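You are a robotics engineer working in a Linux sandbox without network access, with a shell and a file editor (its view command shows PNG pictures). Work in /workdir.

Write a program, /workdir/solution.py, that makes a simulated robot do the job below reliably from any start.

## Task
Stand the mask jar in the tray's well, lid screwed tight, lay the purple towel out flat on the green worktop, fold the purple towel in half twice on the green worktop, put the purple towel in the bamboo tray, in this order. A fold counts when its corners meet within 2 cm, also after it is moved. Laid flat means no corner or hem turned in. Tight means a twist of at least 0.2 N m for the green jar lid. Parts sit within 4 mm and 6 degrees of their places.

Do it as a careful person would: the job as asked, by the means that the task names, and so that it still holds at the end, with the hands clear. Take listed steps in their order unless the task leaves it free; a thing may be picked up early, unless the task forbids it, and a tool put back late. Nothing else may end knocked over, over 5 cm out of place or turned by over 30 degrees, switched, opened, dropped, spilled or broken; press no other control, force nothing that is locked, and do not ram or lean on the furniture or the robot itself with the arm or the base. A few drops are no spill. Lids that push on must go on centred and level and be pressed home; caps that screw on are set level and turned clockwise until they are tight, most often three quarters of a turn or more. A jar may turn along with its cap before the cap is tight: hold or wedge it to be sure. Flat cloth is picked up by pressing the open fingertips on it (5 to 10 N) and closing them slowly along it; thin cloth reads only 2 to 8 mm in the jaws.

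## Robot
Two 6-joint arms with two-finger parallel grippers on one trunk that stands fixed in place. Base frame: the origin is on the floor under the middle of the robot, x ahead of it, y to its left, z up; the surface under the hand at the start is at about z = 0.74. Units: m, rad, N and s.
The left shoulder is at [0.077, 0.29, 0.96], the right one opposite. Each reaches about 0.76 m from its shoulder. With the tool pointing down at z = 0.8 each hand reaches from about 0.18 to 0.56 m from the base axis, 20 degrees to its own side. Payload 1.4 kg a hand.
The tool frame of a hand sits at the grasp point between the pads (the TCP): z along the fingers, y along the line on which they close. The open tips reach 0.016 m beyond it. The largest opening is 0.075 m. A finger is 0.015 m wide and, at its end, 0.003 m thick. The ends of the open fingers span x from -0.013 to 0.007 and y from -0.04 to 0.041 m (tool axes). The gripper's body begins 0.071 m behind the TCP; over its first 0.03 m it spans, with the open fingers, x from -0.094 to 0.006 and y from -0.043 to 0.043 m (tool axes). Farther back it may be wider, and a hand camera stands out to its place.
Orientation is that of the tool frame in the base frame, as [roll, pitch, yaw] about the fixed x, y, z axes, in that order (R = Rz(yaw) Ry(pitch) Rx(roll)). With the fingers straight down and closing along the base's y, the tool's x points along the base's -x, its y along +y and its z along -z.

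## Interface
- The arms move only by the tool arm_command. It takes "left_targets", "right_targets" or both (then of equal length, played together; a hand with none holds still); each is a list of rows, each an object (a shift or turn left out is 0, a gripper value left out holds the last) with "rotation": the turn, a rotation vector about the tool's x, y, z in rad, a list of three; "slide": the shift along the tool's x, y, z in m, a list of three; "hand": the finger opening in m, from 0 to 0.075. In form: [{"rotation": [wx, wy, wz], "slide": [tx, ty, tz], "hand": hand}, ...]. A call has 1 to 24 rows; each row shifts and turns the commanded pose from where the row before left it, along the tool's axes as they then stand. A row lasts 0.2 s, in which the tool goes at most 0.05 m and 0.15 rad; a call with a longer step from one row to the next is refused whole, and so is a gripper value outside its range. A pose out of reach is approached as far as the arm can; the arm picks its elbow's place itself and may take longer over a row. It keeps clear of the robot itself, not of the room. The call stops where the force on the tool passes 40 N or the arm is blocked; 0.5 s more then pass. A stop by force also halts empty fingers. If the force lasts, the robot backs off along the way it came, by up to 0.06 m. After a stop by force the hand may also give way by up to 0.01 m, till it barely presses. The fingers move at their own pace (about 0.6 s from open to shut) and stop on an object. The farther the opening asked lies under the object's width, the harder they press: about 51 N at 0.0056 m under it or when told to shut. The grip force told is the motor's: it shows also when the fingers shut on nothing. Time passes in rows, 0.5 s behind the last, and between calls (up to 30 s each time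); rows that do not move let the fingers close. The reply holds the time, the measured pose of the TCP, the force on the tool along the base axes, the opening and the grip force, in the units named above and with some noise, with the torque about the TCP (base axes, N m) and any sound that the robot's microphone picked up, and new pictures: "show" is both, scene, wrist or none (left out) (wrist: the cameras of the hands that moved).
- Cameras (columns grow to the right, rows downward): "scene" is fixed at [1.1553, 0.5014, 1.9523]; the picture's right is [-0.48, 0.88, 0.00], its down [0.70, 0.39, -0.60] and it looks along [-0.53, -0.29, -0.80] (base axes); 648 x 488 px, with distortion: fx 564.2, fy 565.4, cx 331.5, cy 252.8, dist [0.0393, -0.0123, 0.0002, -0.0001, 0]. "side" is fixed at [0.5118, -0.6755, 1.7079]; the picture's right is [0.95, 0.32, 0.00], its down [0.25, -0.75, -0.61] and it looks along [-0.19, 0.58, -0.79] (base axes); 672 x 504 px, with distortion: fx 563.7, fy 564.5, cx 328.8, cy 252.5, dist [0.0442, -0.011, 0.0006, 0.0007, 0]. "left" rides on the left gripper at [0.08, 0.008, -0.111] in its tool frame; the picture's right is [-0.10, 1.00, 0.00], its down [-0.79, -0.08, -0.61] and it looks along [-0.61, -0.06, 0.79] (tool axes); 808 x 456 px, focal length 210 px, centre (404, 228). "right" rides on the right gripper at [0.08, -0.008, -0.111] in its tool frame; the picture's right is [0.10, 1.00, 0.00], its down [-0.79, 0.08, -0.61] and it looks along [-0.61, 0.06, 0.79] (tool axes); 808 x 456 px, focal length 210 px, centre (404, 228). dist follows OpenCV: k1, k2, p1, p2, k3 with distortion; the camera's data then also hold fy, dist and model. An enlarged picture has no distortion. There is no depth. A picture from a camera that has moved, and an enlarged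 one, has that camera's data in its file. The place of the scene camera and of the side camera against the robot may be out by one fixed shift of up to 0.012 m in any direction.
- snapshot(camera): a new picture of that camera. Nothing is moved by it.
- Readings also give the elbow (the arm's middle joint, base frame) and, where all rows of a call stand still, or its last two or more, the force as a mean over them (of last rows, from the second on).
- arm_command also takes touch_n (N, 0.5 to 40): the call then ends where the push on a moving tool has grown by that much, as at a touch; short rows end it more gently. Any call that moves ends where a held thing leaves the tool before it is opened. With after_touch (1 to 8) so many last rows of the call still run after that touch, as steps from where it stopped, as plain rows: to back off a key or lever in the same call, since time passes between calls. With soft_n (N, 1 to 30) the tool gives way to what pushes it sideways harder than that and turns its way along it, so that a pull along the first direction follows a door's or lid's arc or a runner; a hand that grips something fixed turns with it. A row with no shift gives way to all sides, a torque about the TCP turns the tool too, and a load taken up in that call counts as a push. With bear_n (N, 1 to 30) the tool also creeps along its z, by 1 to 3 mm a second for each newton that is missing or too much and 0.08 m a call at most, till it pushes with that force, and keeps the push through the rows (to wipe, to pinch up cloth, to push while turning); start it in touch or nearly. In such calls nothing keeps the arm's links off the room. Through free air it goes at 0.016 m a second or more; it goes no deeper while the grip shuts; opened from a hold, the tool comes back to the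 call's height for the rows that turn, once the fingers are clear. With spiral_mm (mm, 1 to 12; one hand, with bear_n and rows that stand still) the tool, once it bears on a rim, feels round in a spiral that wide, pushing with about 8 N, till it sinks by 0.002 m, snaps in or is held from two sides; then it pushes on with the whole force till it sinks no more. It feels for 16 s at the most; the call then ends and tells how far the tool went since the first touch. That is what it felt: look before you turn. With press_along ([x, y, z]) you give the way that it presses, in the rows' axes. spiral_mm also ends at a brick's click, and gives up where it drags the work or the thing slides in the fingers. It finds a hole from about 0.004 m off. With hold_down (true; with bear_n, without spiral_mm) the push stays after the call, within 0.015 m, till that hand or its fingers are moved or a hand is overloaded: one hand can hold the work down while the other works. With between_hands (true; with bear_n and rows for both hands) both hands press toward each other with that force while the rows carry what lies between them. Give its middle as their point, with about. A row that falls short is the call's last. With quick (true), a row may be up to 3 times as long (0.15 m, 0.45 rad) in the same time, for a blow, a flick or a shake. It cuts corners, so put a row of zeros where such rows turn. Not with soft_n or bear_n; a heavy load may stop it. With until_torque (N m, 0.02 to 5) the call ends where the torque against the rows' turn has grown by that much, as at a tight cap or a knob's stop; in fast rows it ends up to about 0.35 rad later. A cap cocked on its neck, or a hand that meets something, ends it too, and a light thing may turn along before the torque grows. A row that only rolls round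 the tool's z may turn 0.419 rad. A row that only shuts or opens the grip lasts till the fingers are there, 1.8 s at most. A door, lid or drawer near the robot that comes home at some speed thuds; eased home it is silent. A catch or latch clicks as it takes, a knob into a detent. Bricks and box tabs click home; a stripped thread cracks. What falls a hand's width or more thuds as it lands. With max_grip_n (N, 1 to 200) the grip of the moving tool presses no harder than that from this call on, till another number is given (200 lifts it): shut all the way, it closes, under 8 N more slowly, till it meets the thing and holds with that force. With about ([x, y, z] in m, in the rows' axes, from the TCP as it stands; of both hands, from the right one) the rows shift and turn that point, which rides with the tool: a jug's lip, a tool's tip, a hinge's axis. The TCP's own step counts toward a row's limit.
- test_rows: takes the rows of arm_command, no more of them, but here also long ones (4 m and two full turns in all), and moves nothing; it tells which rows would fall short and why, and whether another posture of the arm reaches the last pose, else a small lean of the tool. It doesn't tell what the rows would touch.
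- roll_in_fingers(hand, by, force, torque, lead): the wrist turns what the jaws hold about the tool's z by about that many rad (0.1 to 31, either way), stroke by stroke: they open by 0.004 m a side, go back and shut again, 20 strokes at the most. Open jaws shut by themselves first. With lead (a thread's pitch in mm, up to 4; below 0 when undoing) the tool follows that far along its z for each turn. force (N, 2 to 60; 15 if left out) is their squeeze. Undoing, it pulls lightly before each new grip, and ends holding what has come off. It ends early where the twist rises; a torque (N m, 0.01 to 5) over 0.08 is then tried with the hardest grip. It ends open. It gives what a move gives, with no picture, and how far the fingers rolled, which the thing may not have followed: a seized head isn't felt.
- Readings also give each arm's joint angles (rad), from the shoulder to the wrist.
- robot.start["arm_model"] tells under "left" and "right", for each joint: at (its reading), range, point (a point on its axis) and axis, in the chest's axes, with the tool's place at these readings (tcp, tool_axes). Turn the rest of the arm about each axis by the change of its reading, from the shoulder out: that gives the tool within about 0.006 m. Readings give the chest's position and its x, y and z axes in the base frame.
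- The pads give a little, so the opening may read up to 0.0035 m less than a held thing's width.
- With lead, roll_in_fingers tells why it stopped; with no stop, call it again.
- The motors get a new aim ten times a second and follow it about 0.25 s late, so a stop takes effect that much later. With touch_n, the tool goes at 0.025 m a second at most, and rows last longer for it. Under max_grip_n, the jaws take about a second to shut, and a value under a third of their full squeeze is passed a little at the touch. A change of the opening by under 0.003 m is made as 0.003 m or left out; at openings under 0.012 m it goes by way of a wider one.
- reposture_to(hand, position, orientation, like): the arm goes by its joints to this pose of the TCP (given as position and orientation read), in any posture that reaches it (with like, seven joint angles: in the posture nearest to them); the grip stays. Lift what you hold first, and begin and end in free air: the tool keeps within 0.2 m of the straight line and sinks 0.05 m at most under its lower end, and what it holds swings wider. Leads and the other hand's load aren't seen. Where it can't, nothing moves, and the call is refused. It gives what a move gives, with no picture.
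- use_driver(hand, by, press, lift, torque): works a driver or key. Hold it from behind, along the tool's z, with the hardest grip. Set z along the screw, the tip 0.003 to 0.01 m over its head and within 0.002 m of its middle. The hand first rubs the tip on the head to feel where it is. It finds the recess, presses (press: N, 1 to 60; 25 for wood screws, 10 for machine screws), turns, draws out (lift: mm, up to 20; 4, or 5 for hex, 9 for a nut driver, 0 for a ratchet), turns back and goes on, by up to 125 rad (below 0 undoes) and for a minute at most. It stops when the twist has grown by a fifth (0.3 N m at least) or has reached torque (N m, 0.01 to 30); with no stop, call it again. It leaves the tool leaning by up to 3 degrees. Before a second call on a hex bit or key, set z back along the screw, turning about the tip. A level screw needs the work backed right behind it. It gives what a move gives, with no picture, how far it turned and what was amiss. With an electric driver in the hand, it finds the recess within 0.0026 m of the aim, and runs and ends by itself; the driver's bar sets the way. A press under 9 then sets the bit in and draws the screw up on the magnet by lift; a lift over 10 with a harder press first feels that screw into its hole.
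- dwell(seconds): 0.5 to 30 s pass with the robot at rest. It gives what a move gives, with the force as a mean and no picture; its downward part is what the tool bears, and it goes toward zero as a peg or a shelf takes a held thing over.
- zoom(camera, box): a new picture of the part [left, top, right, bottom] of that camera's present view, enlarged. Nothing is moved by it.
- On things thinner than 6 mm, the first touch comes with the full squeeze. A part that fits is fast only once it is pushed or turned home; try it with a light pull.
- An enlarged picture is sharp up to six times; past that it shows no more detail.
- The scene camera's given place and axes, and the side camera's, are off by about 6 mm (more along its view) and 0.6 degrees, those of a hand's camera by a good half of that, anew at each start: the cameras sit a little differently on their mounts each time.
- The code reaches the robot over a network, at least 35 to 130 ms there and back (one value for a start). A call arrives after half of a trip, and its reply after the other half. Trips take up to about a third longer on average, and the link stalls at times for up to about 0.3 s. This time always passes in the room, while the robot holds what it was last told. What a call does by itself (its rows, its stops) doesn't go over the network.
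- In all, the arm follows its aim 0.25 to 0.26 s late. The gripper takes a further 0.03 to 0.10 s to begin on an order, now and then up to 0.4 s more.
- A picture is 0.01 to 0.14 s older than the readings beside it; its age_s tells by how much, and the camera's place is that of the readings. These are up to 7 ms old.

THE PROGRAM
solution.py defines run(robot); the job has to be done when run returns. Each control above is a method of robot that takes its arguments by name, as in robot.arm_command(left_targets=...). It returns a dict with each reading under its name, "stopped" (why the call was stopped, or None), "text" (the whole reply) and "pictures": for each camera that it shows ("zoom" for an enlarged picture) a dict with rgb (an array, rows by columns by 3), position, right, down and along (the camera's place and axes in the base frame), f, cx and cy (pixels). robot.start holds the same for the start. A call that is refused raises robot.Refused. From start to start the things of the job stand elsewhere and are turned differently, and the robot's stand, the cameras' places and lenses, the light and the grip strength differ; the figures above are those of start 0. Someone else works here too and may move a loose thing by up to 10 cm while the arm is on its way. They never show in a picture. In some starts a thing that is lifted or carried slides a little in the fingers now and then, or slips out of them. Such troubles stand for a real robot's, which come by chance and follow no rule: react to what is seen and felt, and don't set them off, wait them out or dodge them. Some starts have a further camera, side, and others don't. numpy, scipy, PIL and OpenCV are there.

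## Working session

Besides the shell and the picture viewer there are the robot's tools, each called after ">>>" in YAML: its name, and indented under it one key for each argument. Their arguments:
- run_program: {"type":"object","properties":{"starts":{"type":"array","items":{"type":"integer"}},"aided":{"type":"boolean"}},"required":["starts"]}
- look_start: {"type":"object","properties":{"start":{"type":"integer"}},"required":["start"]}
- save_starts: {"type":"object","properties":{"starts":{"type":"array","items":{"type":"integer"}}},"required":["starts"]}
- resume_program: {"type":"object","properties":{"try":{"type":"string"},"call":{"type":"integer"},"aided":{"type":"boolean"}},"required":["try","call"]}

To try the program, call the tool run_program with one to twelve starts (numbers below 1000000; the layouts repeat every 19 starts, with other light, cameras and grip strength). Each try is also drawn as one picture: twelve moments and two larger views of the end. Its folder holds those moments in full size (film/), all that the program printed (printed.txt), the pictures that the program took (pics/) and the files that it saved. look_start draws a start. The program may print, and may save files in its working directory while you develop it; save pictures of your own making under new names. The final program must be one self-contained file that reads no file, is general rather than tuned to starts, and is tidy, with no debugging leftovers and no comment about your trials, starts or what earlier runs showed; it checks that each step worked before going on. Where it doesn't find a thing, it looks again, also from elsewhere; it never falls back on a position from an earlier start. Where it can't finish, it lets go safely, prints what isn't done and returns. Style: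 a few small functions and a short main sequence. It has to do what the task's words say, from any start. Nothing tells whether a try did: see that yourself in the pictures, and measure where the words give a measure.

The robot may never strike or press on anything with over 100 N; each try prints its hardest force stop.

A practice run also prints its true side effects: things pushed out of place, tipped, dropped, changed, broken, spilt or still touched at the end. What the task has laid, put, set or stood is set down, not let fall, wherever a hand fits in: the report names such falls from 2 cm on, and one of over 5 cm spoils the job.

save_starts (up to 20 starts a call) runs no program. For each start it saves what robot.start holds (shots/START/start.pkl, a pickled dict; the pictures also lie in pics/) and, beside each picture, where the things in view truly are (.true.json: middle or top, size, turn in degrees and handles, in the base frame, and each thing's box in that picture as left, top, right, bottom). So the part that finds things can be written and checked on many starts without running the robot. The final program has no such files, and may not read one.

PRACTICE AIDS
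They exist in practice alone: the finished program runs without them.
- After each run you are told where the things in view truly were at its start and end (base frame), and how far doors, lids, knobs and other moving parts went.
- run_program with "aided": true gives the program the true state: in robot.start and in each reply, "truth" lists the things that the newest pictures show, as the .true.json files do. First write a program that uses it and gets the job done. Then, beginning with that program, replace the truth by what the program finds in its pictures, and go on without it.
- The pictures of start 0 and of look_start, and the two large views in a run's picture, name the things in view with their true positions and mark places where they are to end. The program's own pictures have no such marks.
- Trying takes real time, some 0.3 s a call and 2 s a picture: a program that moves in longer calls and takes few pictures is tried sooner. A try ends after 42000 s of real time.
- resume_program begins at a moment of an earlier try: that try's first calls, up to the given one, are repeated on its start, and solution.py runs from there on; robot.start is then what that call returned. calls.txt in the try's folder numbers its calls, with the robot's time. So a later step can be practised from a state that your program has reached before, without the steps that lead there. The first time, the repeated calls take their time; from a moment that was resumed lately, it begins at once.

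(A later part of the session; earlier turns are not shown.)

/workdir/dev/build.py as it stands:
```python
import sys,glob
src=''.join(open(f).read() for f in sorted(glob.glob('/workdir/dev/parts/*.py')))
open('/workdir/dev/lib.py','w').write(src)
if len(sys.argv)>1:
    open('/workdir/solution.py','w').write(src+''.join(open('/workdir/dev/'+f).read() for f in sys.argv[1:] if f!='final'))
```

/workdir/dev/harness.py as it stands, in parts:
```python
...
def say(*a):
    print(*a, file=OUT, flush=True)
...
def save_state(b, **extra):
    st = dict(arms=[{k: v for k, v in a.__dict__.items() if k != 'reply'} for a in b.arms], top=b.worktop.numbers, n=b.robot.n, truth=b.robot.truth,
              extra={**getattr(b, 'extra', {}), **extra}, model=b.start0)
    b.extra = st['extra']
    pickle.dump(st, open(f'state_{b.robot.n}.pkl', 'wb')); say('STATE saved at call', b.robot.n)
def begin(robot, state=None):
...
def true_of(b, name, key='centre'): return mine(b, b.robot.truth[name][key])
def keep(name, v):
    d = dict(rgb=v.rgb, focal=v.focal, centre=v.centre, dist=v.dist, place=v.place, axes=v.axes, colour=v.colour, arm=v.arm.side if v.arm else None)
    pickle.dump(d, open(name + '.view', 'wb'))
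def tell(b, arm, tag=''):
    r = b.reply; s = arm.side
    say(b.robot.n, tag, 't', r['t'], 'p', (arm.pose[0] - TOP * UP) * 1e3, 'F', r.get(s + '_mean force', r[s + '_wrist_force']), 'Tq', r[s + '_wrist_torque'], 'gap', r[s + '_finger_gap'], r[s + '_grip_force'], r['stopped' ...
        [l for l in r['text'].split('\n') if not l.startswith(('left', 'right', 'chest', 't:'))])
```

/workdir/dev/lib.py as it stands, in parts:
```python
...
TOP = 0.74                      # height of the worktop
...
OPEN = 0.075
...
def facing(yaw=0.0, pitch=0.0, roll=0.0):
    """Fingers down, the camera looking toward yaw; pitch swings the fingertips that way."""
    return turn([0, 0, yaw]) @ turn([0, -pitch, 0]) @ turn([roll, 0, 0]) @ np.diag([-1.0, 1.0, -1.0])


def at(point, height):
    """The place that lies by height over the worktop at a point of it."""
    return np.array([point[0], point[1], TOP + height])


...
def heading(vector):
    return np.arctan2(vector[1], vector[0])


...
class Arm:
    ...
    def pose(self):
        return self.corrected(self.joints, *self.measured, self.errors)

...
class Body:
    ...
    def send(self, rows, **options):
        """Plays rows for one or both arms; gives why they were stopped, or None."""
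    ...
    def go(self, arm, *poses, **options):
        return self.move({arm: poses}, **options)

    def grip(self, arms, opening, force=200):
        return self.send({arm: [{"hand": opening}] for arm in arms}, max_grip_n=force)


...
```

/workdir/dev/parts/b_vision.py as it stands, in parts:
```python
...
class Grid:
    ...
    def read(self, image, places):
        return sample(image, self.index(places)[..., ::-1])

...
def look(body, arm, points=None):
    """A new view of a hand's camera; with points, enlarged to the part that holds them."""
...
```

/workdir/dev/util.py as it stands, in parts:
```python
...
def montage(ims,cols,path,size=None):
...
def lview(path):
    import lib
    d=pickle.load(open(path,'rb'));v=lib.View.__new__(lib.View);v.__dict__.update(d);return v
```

>>> run_program:
  starts: [13]
  aided: true

```text
start 13: the program ran to its end; ended at 41 s after 31 calls; force stops 0; side effects: fa lid is still touched; picture: runs/005_start13/film.png
truly, at the start (base frame, m): mask jar middle [0.328, 0.376, 0.764], turned -78.0 degrees; green jar lid middle [0.495, 0.354, 0.747], turned 57.0 degrees; purple towel middle [0.368, 0.01, 0.766], its own corners [[0.296, -0.061, 0.743], [0.461, -0.083, 0.743], [0.45, 0.109, 0.743], [0.284, -0.035, 0.769]], 26% lying open; green worktop top [0.435, -0.012, 0.74], turned -90.0 degrees; tray top [0.301, -0.348, 0.745], turned -90.0 degrees; compact lid middle [0.305, 0.57, 0.814], turned to -0.0 degrees (shut 0.0, open 115.0); blush compact middle [0.305, 0.57, 0.805], turned -90.0 degrees; tester wipe middle [0.404, 0.517, 0.804], its own corners [[0.373, 0.55, 0.803], [0.375, 0.49, 0.803], [0.435, 0.484, 0.803], [0.433, 0.544, 0.803]], 100% lying open; stray mascara middle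 [0.395, 0.63, 0.86], turned 0.0 degrees; tester brush middle [0.338, 0.687, 0.808], turned 86.0 degrees; bamboo tray middle [0.337, -0.348, 0.753], turned -90.0 degrees; tester brush middle [0.338, 0.727, 0.808], turned 86.0 degrees; glass cloth middle [0.538, 0.588, 0.803], its own corners [[0.459, 0.66, 0.804], [0.467, 0.512, 0.803], [0.614, 0.517, 0.803], [0.606, 0.665, 0.803]], 100% lying open
truly, at the end (base frame, m): mask jar middle [0.328, 0.376, 0.764], turned -78.0 degrees; green jar lid middle [0.327, 0.371, 0.808], turned 84.0 degrees; purple towel middle [0.368, 0.01, 0.766], its own corners [[0.296, -0.061, 0.743], [0.461, -0.083, 0.743], [0.45, 0.109, 0.743], [0.284, -0.035, 0.769]], 26% lying open; green worktop top [0.435, -0.012, 0.74], turned -90.0 degrees; tray top [0.301, -0.348, 0.745], turned -90.0 degrees; tester wipe middle [0.404, 0.517, 0.804], its own corners [[0.373, 0.55, 0.803], [0.375, 0.49, 0.803], [0.435, 0.484, 0.803], [0.433, 0.544, 0.803]], 100% lying open; bamboo tray middle [0.337, -0.348, 0.753], turned -90.0 degrees; compact lid middle [0.305, 0.57, 0.814], turned to -0.0 degrees (shut 0.0, open 115.0); blush compact middle [0.305, 0.57, 0.805], turned -90.0 degrees; stray mascara middle [0.395, 0.63, 0.86], turned 0.0 degrees; glass cloth middle [0.538, 0.588, 0.803], its own corners [[0.459, 0.66, 0.804], [0.467, 0.512, 0.803], [0.614, 0.517, 0.803], [0.606, 0.665, 0.803]], 100% lying open; atomiser pump middle [0.425, -0.653, 0.782], turned -90.0 degrees; tester brush middle [0.338, 0.687, 0.808], turned 86.0 degrees; tester brush middle [0.338, 0.727, 0.808], turned 86.0 degrees; atomiser pump middle [0.425, -0.703, 0.782], turned -90.0 degrees; pump holder middle [0.425, -0.703, 0.769], turned -90.0 degrees
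truly, parts that move: compact lid turns from 0 (shut) to 115 (open) degrees: -0 at the start, -0 to -0 on the way, -0 at the end
```

```bash
cd /workdir/dev; cat ../runs/005_start13/dev.txt; python3 -c "
from util import *
montage([lview(f'../runs/005_start13/{n}.view').rgb for n in 'jar1 jar2 well1 well2 lid1 lid3'.split()],2,'/tmp/a.png')"
```

```text
STATE saved at call 8
jar [324.  375.1 764. ] lid [491.  352.9 747. ]
22  t 33.2 p [492.3 352.7  32.7] F [-0.5, -0.1, 0.7] Tq [0.01, 0.02, -0.04] gap 0.075 0.0  []
23 touch t 35.0 p [493.3 353.9  19.4] F [2.8, 0.0, 0.6] Tq [0.01, 0.13, -0.04] gap 0.075 0.0 stopped in row 6 (left hand): the force on the tool changed by as much as was asked; the commanded pose now lies on the row's line, as far along as the tool got ["stopped in row 6 (left hand): the force on the tool changed by as much as was asked; the commanded pose now lies on the row's line, as far along as the tool got"]
24  t 36.1 p [493.1 353.4  19.4] F [3.7, 0.7, 1.05] Tq [0.01, 0.07, -0.01] gap 0.075 0.1  []
25 grip t 37.6 p [489.9 352.6  19.8] F [0.71, 0.17, 0.49] Tq [0.01, 0.01, 0.03] gap 0.0542 59.9  []
26  t 39.0 p [487.7 352.6  75.2] F [-0.32, -0.03, -1.32] Tq [0.02, -0.01, 0.03] gap 0.0542 60.0  []
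      lid [0.491, 0.354, 0.802] 56.0 1 jar [0.328, 0.376, 0.764] -78.0 0
29  t 41.2 p [323.8 371.8  79.4] F [2.33, 0.79, -0.51] Tq [-0.02, 0.03, -0.04] gap 0.0542 60.4  []
      lid [0.327, 0.371, 0.808] 84.0 1 jar [0.328, 0.376, 0.764] -78.0 0
STATE saved at call 31
```

View /tmp/a.png

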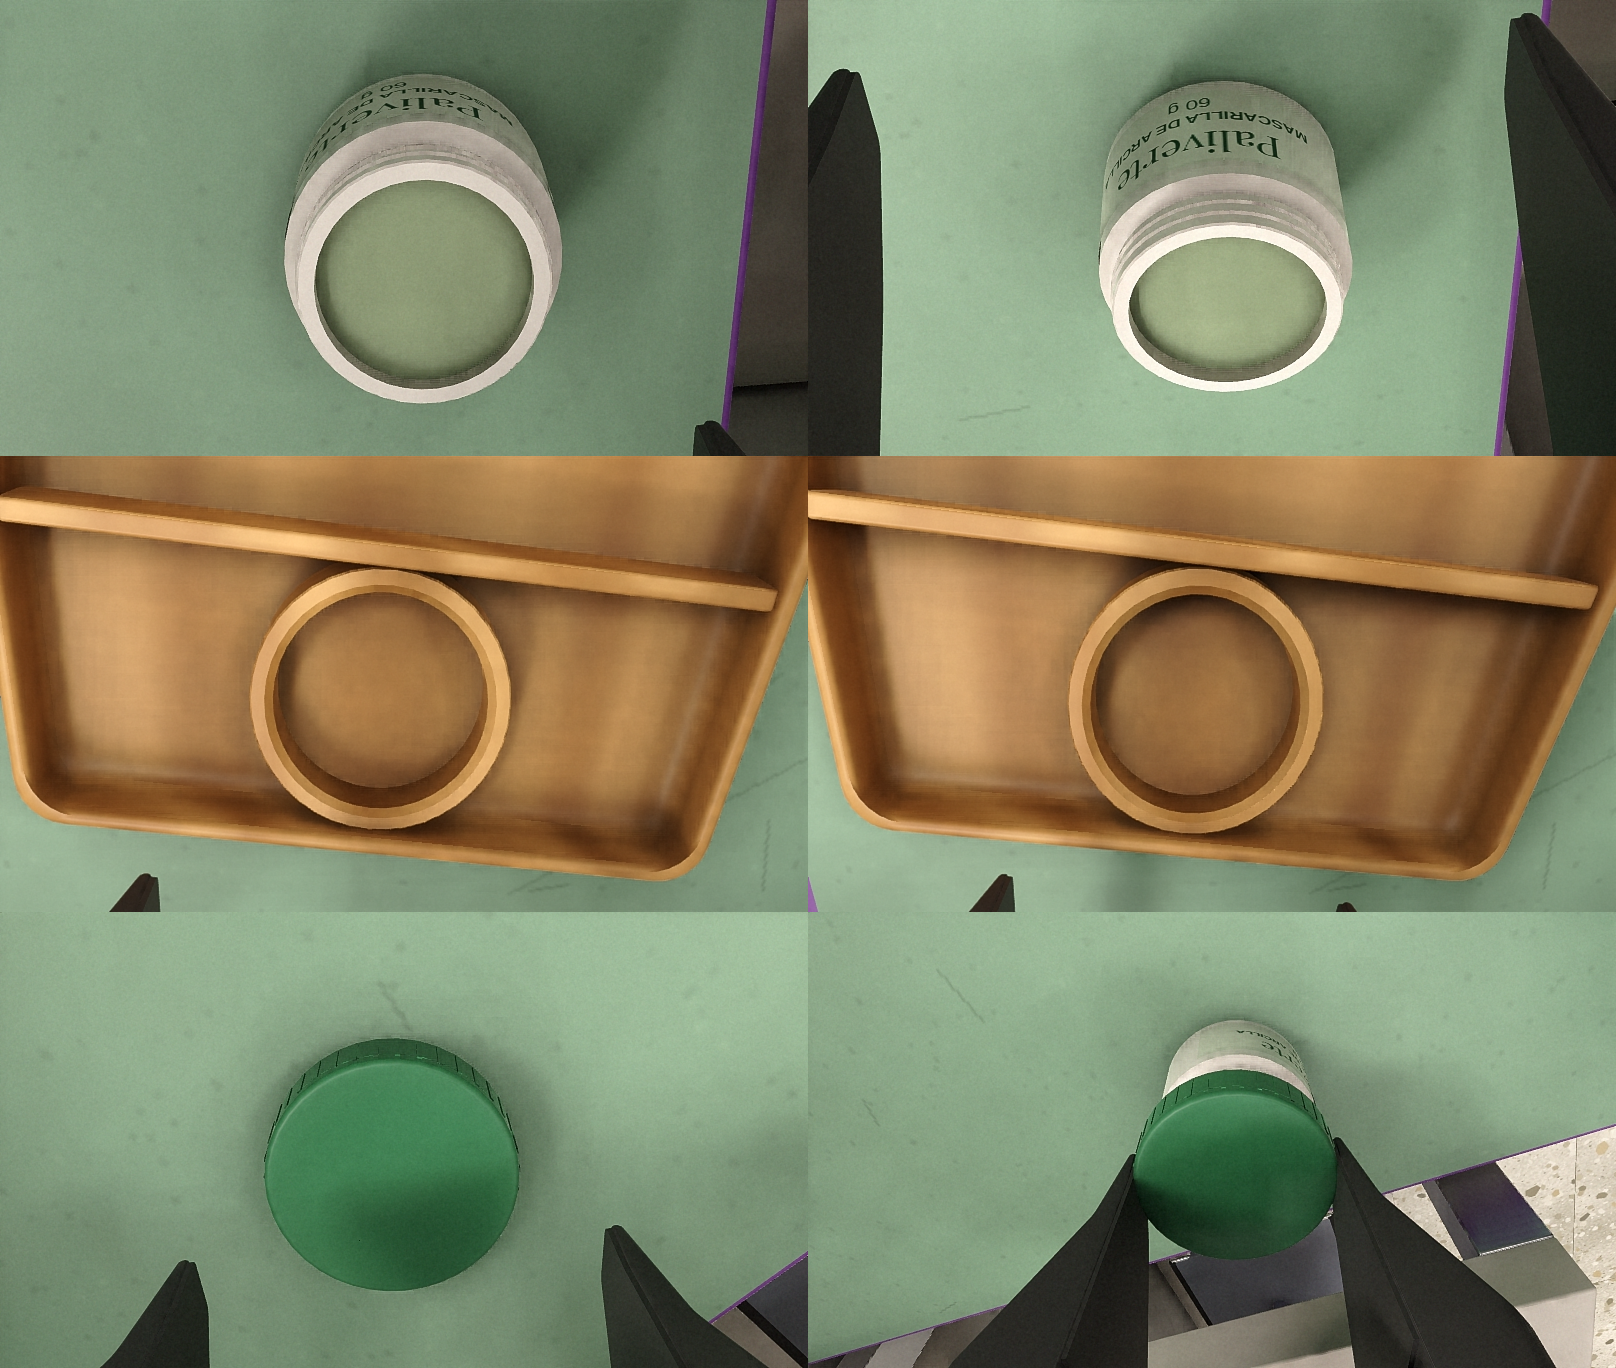

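```bash
cd /workdir/dev; cat > exp5.py <<'EOF'
def box(c,r,h): return np.array([[c[0]+i*r,c[1]+j*r,TOP+k*h] for i in(-1,1) for j in(-1,1) for k in(0,1)])
def run(robot):
    b=begin(robot,'/workdir/runs/005_start13/state_31.pkl');L,R=b.arms
    jar=true_of(b,'mask jar');lid=true_of(b,'green jar lid')
    def tr():
        T=b.robot.truth;say('      lid',T['green jar lid']['centre'],T['green jar lid']['yaw'],T['green jar lid']['tilt'],'jar',T['mask jar']['centre'],T['mask jar']['yaw'],T['mask jar']['tilt'])
    off=(lid-L.pose[0])@L.pose[1];say('lid in hand',off*1e3)
    yaw=1.3
    def tcp(h,yaw): R=facing(yaw);return at(jar,h)-R@(off*[1,1,0]),R
    b.go(L,tcp(.072,yaw),rest=2,show='wrist');tell(b,L);tr()
    p=tcp(.072,yaw);b.go(L,(2*p[0]-L.pose[0],p[1]),rest=2,show='wrist');tell(b,L);tr()
    b.send({L:[{}]*12},bear_n=8,show='wrist');tell(b,L,'bear');tr()
    for k in range(7):
        b.send({L:[{'rotation':[0,0,.1]}]*4+[{}]*2},bear_n=15,about=(off*[1,1,0]).tolist(),show='wrist');tell(b,L,'turn');tr()
    keep('a',look(b,L,box(jar,.045,.06)))
    for rep in range(2):
        b.grip([L],OPEN);tell(b,L);z=L.pose[0][2]-TOP
        jar=true_of(b,'mask jar');off=np.zeros(3)
        b.go(L,tcp(z+.03,heading(-L.pose[1][:,0])),tcp(z+.03,0),tcp(z+.03,1.3),tcp(.056,1.3),rest=2,show='wrist');tell(b,L);tr()
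        b.grip([L],0);tell(b,L)
        save_state(b)
        for k in range(7):
            b.send({L:[{'rotation':[0,0,.1]}]*4+[{}]*2},bear_n=25,show='wrist');tell(b,L,'turn');tr()
EOF
python3 build.py harness.py exp5.py
```

```text
(no output)
```

>>> resume_program:
  try: "runs/005_start13"
  call: 31
  aided: true

```text
start 13: the program ran to its end; ended at 103 s after 34 calls; force stops 1, the hardest at 49 N; side effects: fa jar is still touched; fa lid is still touched; picture: runs/006_start13/film.png
truly, at the start (base frame, m): mask jar middle [0.328, 0.376, 0.764], turned -78.0 degrees; green jar lid middle [0.495, 0.354, 0.747], turned 57.0 degrees; purple towel middle [0.368, 0.01, 0.766], its own corners [[0.296, -0.061, 0.743], [0.461, -0.083, 0.743], [0.45, 0.109, 0.743], [0.284, -0.035, 0.769]], 26% lying open; green worktop top [0.435, -0.012, 0.74], turned -90.0 degrees; tray top [0.301, -0.348, 0.745], turned -90.0 degrees; compact lid middle [0.305, 0.57, 0.814], turned to -0.0 degrees (shut 0.0, open 115.0); blush compact middle [0.305, 0.57, 0.805], turned -90.0 degrees; tester wipe middle [0.404, 0.517, 0.804], its own corners [[0.373, 0.55, 0.803], [0.375, 0.49, 0.803], [0.435, 0.484, 0.803], [0.433, 0.544, 0.803]], 100% lying open; stray mascara middle [0.395, 0.63, 0.86], turned 0.0 degrees; tester brush middle [0.338, 0.687, 0.808], turned 86.0 degrees; bamboo tray middle [0.337, -0.348, 0.753], turned -90.0 degrees; tester brush middle [0.338, 0.727, 0.808], turned 86.0 degrees; glass cloth middle [0.538, 0.588, 0.803], its own corners [[0.459, 0.66, 0.804], [0.467, 0.512, 0.803], [0.614, 0.517, 0.803], [0.606, 0.665, 0.803]], 100% lying open
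truly, at the end (base frame, m): mask jar middle [0.325, 0.389, 0.764], turned 112.0 degrees; green jar lid middle [0.325, 0.389, 0.786], turned -34.0 degrees; purple towel middle [0.368, 0.01, 0.766], its own corners [[0.296, -0.061, 0.743], [0.461, -0.083, 0.743], [0.45, 0.109, 0.743], [0.284, -0.035, 0.769]], 26% lying open; green worktop top [0.435, -0.012, 0.74], turned -90.0 degrees; tray top [0.301, -0.348, 0.745], turned -90.0 degrees; tester wipe middle [0.404, 0.517, 0.804], its own corners [[0.373, 0.55, 0.803], [0.375, 0.49, 0.803], [0.435, 0.484, 0.803], [0.433, 0.544, 0.803]], 100% lying open; bamboo tray middle [0.337, -0.348, 0.753], turned -90.0 degrees; blush compact middle [0.305, 0.57, 0.805], turned -90.0 degrees; compact lid middle [0.305, 0.57, 0.814], turned to -0.0 degrees (shut 0.0, open 115.0); stray mascara middle [0.395, 0.63, 0.86], turned 0.0 degrees; glass cloth middle [0.538, 0.588, 0.803], its own corners [[0.459, 0.66, 0.804], [0.467, 0.512, 0.803], [0.614, 0.517, 0.803], [0.606, 0.665, 0.803]], 100% lying open; tester brush middle [0.338, 0.687, 0.808], turned 86.0 degrees; atomiser pump middle [0.425, -0.653, 0.782], turned -90.0 degrees; tester brush middle [0.338, 0.727, 0.808], turned 86.0 degrees; atomiser pump middle [0.425, -0.703, 0.782], turned -90.0 degrees; pump holder middle [0.425, -0.703, 0.769], turned -90.0 degrees
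truly, parts that move: compact lid turns from 0 (shut) to 115 (open) degrees: -0 at the start, -0 to -0 on the way, -0 at the end
```

```bash
cd /workdir/dev; python3 - <<'EOF'
s=open('harness.py').read()
s=s.replace("r['stopped'] or '',\n        [l for l in r['text'].split('\\n') if not l.startswith(('left', 'right', 'chest', 't:'))])","*[l[:150] for l in r['text'].split('\\n') if not l.startswith(('left', 'right', 'chest', 't:'))])")
open('harness.py','w').write(s)
EOF
paste - - < <(grep -v STATE ../runs/006_start13/dev.txt | tail -n +2| head -20) | cut -c1-330; grep -v STATE ../runs/006_start13/dev.txt | tail -n +22 | cut -c1-220
```

```text
32  t 42.5 p [325.7 375.1  73.6] F [-0.13, -0.6, 1.66] Tq [0.01, 0.03, -0.01] gap 0.0542 60.1  []	      lid [0.329, 0.375, 0.802] 85.0 0 jar [0.328, 0.376, 0.764] -78.0 0
33  t 43.7 p [323.5 376.9  71.1] F [0.03, -0.69, 0.85] Tq [-0.03, 0.05, 0.03] gap 0.0542 60.5  []	      lid [0.327, 0.376, 0.8] 85.0 0 jar [0.328, 0.376, 0.764] -78.0 0
34 bear t 46.7 p [324.1 377.4  59.6] F [-0.59, -0.38, 6.42] Tq [0.16, 0.03, 0.02] gap 0.0542 60.0  []	      lid [0.327, 0.377, 0.789] 85.0 0 jar [0.327, 0.377, 0.764] -78.0 0
35 turn t 48.5 p [324.1 376.5  59. ] F [-1.67, -0.5, 15.2] Tq [0.25, 0.26, 0.06] gap 0.0542 59.8  []	      lid [0.327, 0.377, 0.789] 63.0 0 jar [0.327, 0.377, 0.764] -78.0 0
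36 turn t 50.3 p [324.6 375.9  58.6] F [-1.09, -0.6, 16.27] Tq [0.08, -0.01, 0.11] gap 0.0542 60.0  []	      lid [0.327, 0.377, 0.788] 40.0 0 jar [0.327, 0.377, 0.764] -78.0 0
37 turn t 52.1 p [324.7 375.6  58.4] F [0.48, 0.07, 15.63] Tq [-0.01, 0.02, 0.05] gap 0.0542 60.1  []	      lid [0.327, 0.377, 0.788] 17.0 0 jar [0.327, 0.377, 0.764] -78.0 0
38 turn t 53.9 p [324.8 375.4  58.1] F [1.98, -0.2, 17.99] Tq [-0.2, 0.09, 0.05] gap 0.0542 59.8  []	      lid [0.327, 0.377, 0.788] -5.0 0 jar [0.327, 0.377, 0.764] -78.0 0
39 turn t 55.7 p [324.6 375.   57.8] F [0.38, -0.67, 17.22] Tq [-0.49, 0.27, 0.06] gap 0.0542 59.9  []	      lid [0.327, 0.376, 0.788] -29.0 0 jar [0.327, 0.377, 0.764] -78.0 0
40 turn t 57.5 p [324.2 375.8  57.4] F [1.99, -1.64, 17.67] Tq [-0.32, 0.5, 0.1] gap 0.0542 59.7  []	      lid [0.327, 0.377, 0.788] -52.0 0 jar [0.327, 0.377, 0.764] -78.0 0
41 turn t 59.2 p [324.  376.   56.6] F [0.71, -3.37, 18.52] Tq [-0.11, 0.4, 0.06] gap 0.0542 60.0  []	      lid [0.327, 0.377, 0.787] -75.0 0 jar [0.327, 0.377, 0.764] -78.0 0
44  t 60.8 p [322.8 375.6  57.6] F [-1.6, -0.08, 0.5] Tq [0.01, -0.01, -0.01] gap 0.075 0.2  []
46  t 67.4 p [316.7 374.4  39.8] F [-0.75, -0.48, 0.77] Tq [0.0, 0.03, -0.03] gap 0.075 0.0  []
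      lid [0.326, 0.377, 0.787] -75.0 0 jar [0.326, 0.377, 0.764] -78.0 0
47  t 68.9 p [317.5 374.4  39.9] F [1.66, 0.47, 0.35] Tq [0.0, 0.07, -0.02] gap 0.0533 60.2  []
48 turn t 70.7 p [311.3 371.8  38.3] F [-3.19, -1.08, 22.13] Tq [0.52, 0.23, 0.12] gap 0.0533 59.7  []
      lid [0.317, 0.376, 0.787] -97.0 0 jar [0.317, 0.376, 0.764] -99.0 0
49 turn t 72.5 p [306.9 373.   38.4] F [-1.76, -0.43, 25.48] Tq [0.39, 0.05, 0.12] gap 0.0533 59.6  []
      lid [0.314, 0.376, 0.787] -120.0 0 jar [0.314, 0.376, 0.764] -121.0 0
50 turn t 74.2 p [305.5 375.9  38. ] F [-2.37, 0.09, 25.94] Tq [0.15, -0.19, 0.14] gap 0.0533 59.9  []
      lid [0.313, 0.378, 0.787] -143.0 0 jar [0.313, 0.378, 0.764] -144.0 0
51 turn t 76.0 p [307.9 379.6  37.9] F [-0.46, -0.71, 27.15] Tq [0.0, -0.19, 0.12] gap 0.0533 59.6  []
      lid [0.315, 0.38, 0.787] -165.0 0 jar [0.315, 0.38, 0.764] -166.0 0
52 turn t 77.8 p [310.1 382.6  37.8] F [0.37, -2.33, 27.5] Tq [0.01, -0.08, 0.17] gap 0.0533 59.7  []
      lid [0.316, 0.381, 0.787] 171.0 0 jar [0.316, 0.381, 0.764] 171.0 0
53 turn t 79.6 p [314.6 385.9  37.5] F [-0.31, -2.21, 27.19] Tq [-0.26, 0.3, 0.16] gap 0.0533 59.0  []
      lid [0.32, 0.383, 0.787] 148.0 0 jar [0.32, 0.383, 0.764] 148.0 0
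54 turn t 81.4 p [319.9 386.9  37.2] F [-0.93, -3.94, 28.03] Tq [-0.14, 0.26, 0.14] gap 0.0533 59.5  []
      lid [0.324, 0.383, 0.787] 125.0 0 jar [0.324, 0.383, 0.764] 125.0 0
55  t 82.3 p [316.6 380.4  18.3] F [-1.42, -3.14, 20.52] Tq [-0.03, -0.06, 0.0] gap 0.075 0.1 stopped in row 1 (left hand): the force on the tool passed its limit at 49 N (the readings are from after the stop); the comma
57  t 88.7 p [318.8 380.7  53.7] F [0.93, 0.07, -0.95] Tq [-0.01, -0.03, -0.01] gap 0.075 0.2  ['stops so far: 1, the hardest at 49 N']
      lid [0.324, 0.383, 0.787] 125.0 0 jar [0.324, 0.383, 0.764] 125.0 0
58  t 90.4 p [319.1 380.8  54.2] F [0.45, -0.2, 0.33] Tq [0.09, -0.01, 0.06] gap 0.0539 59.4  ['stops so far: 1, the hardest at 49 N']
59 turn t 92.2 p [317.7 381.7  52.1] F [-2.77, -0.46, 21.25] Tq [0.35, 0.28, 0.06] gap 0.0539 58.3  ['stops so far: 1, the hardest at 49 N']
      lid [0.322, 0.385, 0.787] 103.0 0 jar [0.322, 0.385, 0.764] 120.0 0
60 turn t 94.0 p [317.3 382.4  51.4] F [-3.59, 0.65, 24.94] Tq [0.02, -0.36, 0.12] gap 0.0539 59.6  ['stops so far: 1, the hardest at 49 N']
      lid [0.322, 0.385, 0.787] 80.0 0 jar [0.322, 0.385, 0.764] 119.0 0
61 turn t 95.8 p [317.  383.1  51.1] F [0.25, 0.76, 26.36] Tq [-0.2, -0.02, 0.06] gap 0.0539 59.7  ['stops so far: 1, the hardest at 49 N']
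      lid [0.322, 0.385, 0.787] 58.0 0 jar [0.322, 0.385, 0.764] 119.0 0
62 turn t 97.6 p [316.8 384.6  50.6] F [0.46, -1.13, 26.76] Tq [-0.21, 0.04, 0.06] gap 0.0539 58.4  ['stops so far: 1, the hardest at 49 N']
      lid [0.322, 0.385, 0.786] 35.0 0 jar [0.322, 0.385, 0.764] 119.0 0
63 turn t 99.4 p [317.6 386.1  50.1] F [0.22, -1.79, 27.74] Tq [-0.36, 0.07, 0.04] gap 0.0539 60.0  ['stops so far: 1, the hardest at 49 N']
      lid [0.323, 0.385, 0.786] 12.0 0 jar [0.323, 0.385, 0.764] 119.0 0
64 turn t 101.2 p [318.5 387.6  49.4] F [-1.15, -3.21, 26.83] Tq [-0.21, 0.08, 0.08] gap 0.0539 60.1  ['stops so far: 1, the hardest at 49 N']
      lid [0.323, 0.386, 0.786] -11.0 0 jar [0.323, 0.386, 0.764] 117.0 0
65 turn t 103.0 p [321.5 391.3  49.2] F [-2.85, -3.95, 27.29] Tq [-0.27, 0.07, 0.07] gap 0.0539 59.4  ['stops so far: 1, the hardest at 49 N']
      lid [0.325, 0.389, 0.786] -34.0 0 jar [0.325, 0.389, 0.764] 112.0 0
```

```bash
cd /workdir; ls; ls dev dev/parts runs; cat dev/parts/a_motion.py
```

```text
dev
pics
runs
shots
solution.py
start0
dev:
ba.py
build.py
cal1.py
cal2.py
cal3.py
col.py
exp1.py
exp2.py
exp3.py
exp4.py
exp5.py
fit1.py
fit2.py
fit3.py
free_ba.py
harness.py
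kin.py
lib.py
ov.py
parts
tcal.py
tips.py
util.py
v1.py
v2.py
v3.py

dev/parts:
a_motion.py
b_vision.py

runs:
002_start3
003_start0
003_start1
003_start2
003_start9
004_start14
004_start5
005_start13
006_start13
"""Close the mask jar and stand it in the tray's well; spread the towel, fold it twice and lay it in the tray."""
import cv2
import numpy as np
from scipy import ndimage
from scipy.optimize import least_squares
from scipy.spatial.transform import Rotation

TOP = 0.74                      # height of the worktop
TIP = 0.016                     # how far the fingertips reach beyond the TCP
OPEN = 0.075
JOINTS = [0, 1, 3, 4, 5, 6]     # the readings that belong to real joints
UP = np.array([0.0, 0.0, 1.0])


class Failed(Exception):
    """A step could not be done."""


# ---------------------------------------------------------------- geometry

def turn(vector):
    return cv2.Rodrigues(np.asarray(vector, float))[0]


def turn_between(first, second):
    return Rotation.from_matrix(second @ first.T).as_rotvec()


def facing(yaw=0.0, pitch=0.0, roll=0.0):
    """Fingers down, the camera looking toward yaw; pitch swings the fingertips that way."""
    return turn([0, 0, yaw]) @ turn([0, -pitch, 0]) @ turn([roll, 0, 0]) @ np.diag([-1.0, 1.0, -1.0])


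def at(point, height):
    """The place that lies by height over the worktop at a point of it."""
    return np.array([point[0], point[1], TOP + height])


def norm(vector):
    return np.linalg.norm(vector, axis=-1)


def unit(vector):
    return vector / np.maximum(norm(vector), 1e-9)[..., None]


def heading(vector):
    return np.arctan2(vector[1], vector[0])


def toward(angle):
    return np.array([np.cos(angle), np.sin(angle)])


def wrap(angle):
    return (angle + np.pi) % (2 * np.pi) - np.pi


def square_up(matrix):
    u, _, v = np.linalg.svd(matrix)
    return u @ v


# ---------------------------------------------------------------- arms

class Arm:
    """One arm's kinematics, with the errors of its readings: joint zeros, base place and tilt, camera mount."""

    def __init__(self, side, start):
        model = start["arm_model"][side]
        chest = np.array(start["chest position"])
        self.side, self.sign = side, 1 if side == "left" else -1
        self.zero = np.array(model["at"])[JOINTS]
        self.limits = np.array(model["range"])[JOINTS]
        self.points = np.array(model["point"])[JOINTS] + chest
        self.axes = unit(np.array(model["axis"])[JOINTS])
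        self.tool = np.array(model["tcp"]) + chest, square_up(np.array(model["tool_axes"]).T)
        self.errors = np.zeros(17)
        self.read(start)
        self.aim = self.measured

    def read(self, reply):
        self.reply = reply
        self.joints = np.array(reply[self.side + "_joint angles"])[JOINTS]
        self.measured = (np.array(reply[self.side + "_position"]),
                         Rotation.from_euler("xyz", reply[self.side + "_orientation"]).as_matrix())
        self.gap = reply[self.side + "_finger_gap"]

    def chain(self, joints):
        axes, shift, points, ways = np.eye(3), np.zeros(3), [], []
        for point, axis, angle in zip(self.points, self.axes, joints - self.zero):
            points.append(axes @ point + shift)
            ways.append(axes @ axis)
            step = turn(axis * angle)
            shift, axes = shift + axes @ (point - step @ point), axes @ step
        return axes @ self.tool[0] + shift, axes @ self.tool[1], np.array(points), np.array(ways)

    def corrected(self, joints, place, axes, errors, mount=False):
        """Where a frame that rides on the hand truly is, given where it was read."""
        read, true = self.chain(joints), self.chain(joints + errors[:6])
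        place, axes = read[1].T @ (place - read[0]), read[1].T @ axes
        if mount:
            place, axes = place + errors[11:14], turn(errors[14:17]) @ axes
        tilt = turn([*errors[9:11], 0])
        place = true[0] + true[1] @ place - self.points[0]
        return self.points[0] + errors[6:9] + tilt @ place, tilt @ true[1] @ axes

    @property
    def pose(self):
        return self.corrected(self.joints, *self.measured, self.errors)

    def solve(self, place, axes, joints=None):
        """The joint readings at which the tool truly has this pose, or None where it is out of reach."""
        tilt = turn([*self.errors[9:11], 0])
        place, axes = self.points[0] + tilt.T @ (place - self.points[0] - self.errors[6:9]), tilt.T @ axes
        if joints is None:
            swing = -self.sign * heading(place - self.points[0])
            joints = np.array([swing, 0.5, 1.5, 1.0, np.pi / 2, swing + self.sign * heading(-axes[:, 0] + axes[:, 2])])
        joints = joints + self.errors[:6]
        for _ in range(30):
            now, now_axes, points, ways = self.chain(joints)
            miss = np.r_[place - now, turn_between(now_axes, axes)]
            if norm(miss) < 1e-5:
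                joints = joints - self.errors[:6]
                inside = (joints > self.limits[:, 0] + 0.01) & (joints < self.limits[:, 1] - 0.01)
                return joints if inside.all() else None
            slope = np.c_[np.cross(ways, now - points), ways].T
            step = np.linalg.solve(slope.T @ slope + 1e-6 * np.eye(6), slope.T @ miss)
            joints = joints + step * min(1.0, 0.4 / abs(step).max())
        return None

    def reaches(self, *poses):
        return all(self.solve(*pose) is not None for pose in poses)

    def rows_to(self, poses):
        """The rows that lead the commanded pose through these true poses."""
        rows, aim, joints = [], self.aim, self.joints
        for pose in poses:
            found = self.solve(*pose, joints)
            if found is None:
                offset = self.corrected(joints, *self.chain(joints)[:2], self.errors)
                place, axes = self.chain(joints)[:2]
                goal = pose[0] - offset[0] + place, pose[1] @ offset[1].T @ axes
            else:
                joints, goal = found, self.chain(found)[:2]
            rows.append({"slide": (aim[1].T @ (goal[0] - aim[0])).tolist(),
                         "rotation": (aim[1].T @ turn_between(aim[1], goal[1])).tolist()})
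            aim = goal
        self.aim = aim
        return rows

    @property
    def aimed(self):
        return self.corrected(self.joints, *self.aim, self.errors)


def blend(first, second, share):
    return first[0] + share * (second[0] - first[0]), turn(share * turn_between(first[1], second[1])) @ first[1]


class Body:
    """The robot, moved in true poses."""

    def __init__(self, robot):
        self.robot = robot
        self.left, self.right = self.arms = Arm("left", robot.start), Arm("right", robot.start)
        self.reply = robot.start

    def other(self, arm):
        return self.right if arm is self.left else self.left

    def take(self, reply, lost=()):
        self.reply = reply
        for arm in self.arms:
            arm.read(reply)
            if arm in lost:
                arm.aim = arm.measured
        return reply

    def send(self, rows, **options):
        """Plays rows for one or both arms; gives why they were stopped, or None."""
        yields = any(key in options for key in ("bear_n", "soft_n"))
        for first in range(0, max(map(len, rows.values())), 24):
            targets = {arm.side + "_targets": part[first:first + 24] for arm, part in rows.items()}
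            reply = self.robot.arm_command(**targets, **options)
            self.take(reply, rows if reply["stopped"] or yields else ())
            if reply["stopped"]:
                return reply["stopped"]
        return None

    def move(self, paths, step=0.035, hand=None, rest=1, **options):
        """Takes the arms through their poses together, in rows of at most step."""
        poses = {arm: [] for arm in paths}
        last = {arm: arm.aimed for arm in paths}
        for goals in zip(*paths.values()):
            goals = dict(zip(paths, goals))
            count = max(max(norm(goal[0] - last[arm][0]) / step, norm(turn_between(last[arm][1], goal[1])) / 0.13)
                        for arm, goal in goals.items())
            count = max(1, int(np.ceil(count)))
            for arm, goal in goals.items():
                poses[arm] += [blend(last[arm], goal, (i + 1) / count) for i in range(count)]
            last = goals
        rows = {arm: arm.rows_to(poses[arm]) + [{} for _ in range(rest)] for arm in paths}
        if hand is not None:
            for part in rows.values():
                part[0]["hand"] = hand
        return self.send(rows, **options)

    def go(self, arm, *poses, **options):
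        return self.move({arm: poses}, **options)

    def grip(self, arms, opening, force=200):
        return self.send({arm: [{"hand": opening}] for arm in arms}, max_grip_n=force)
```

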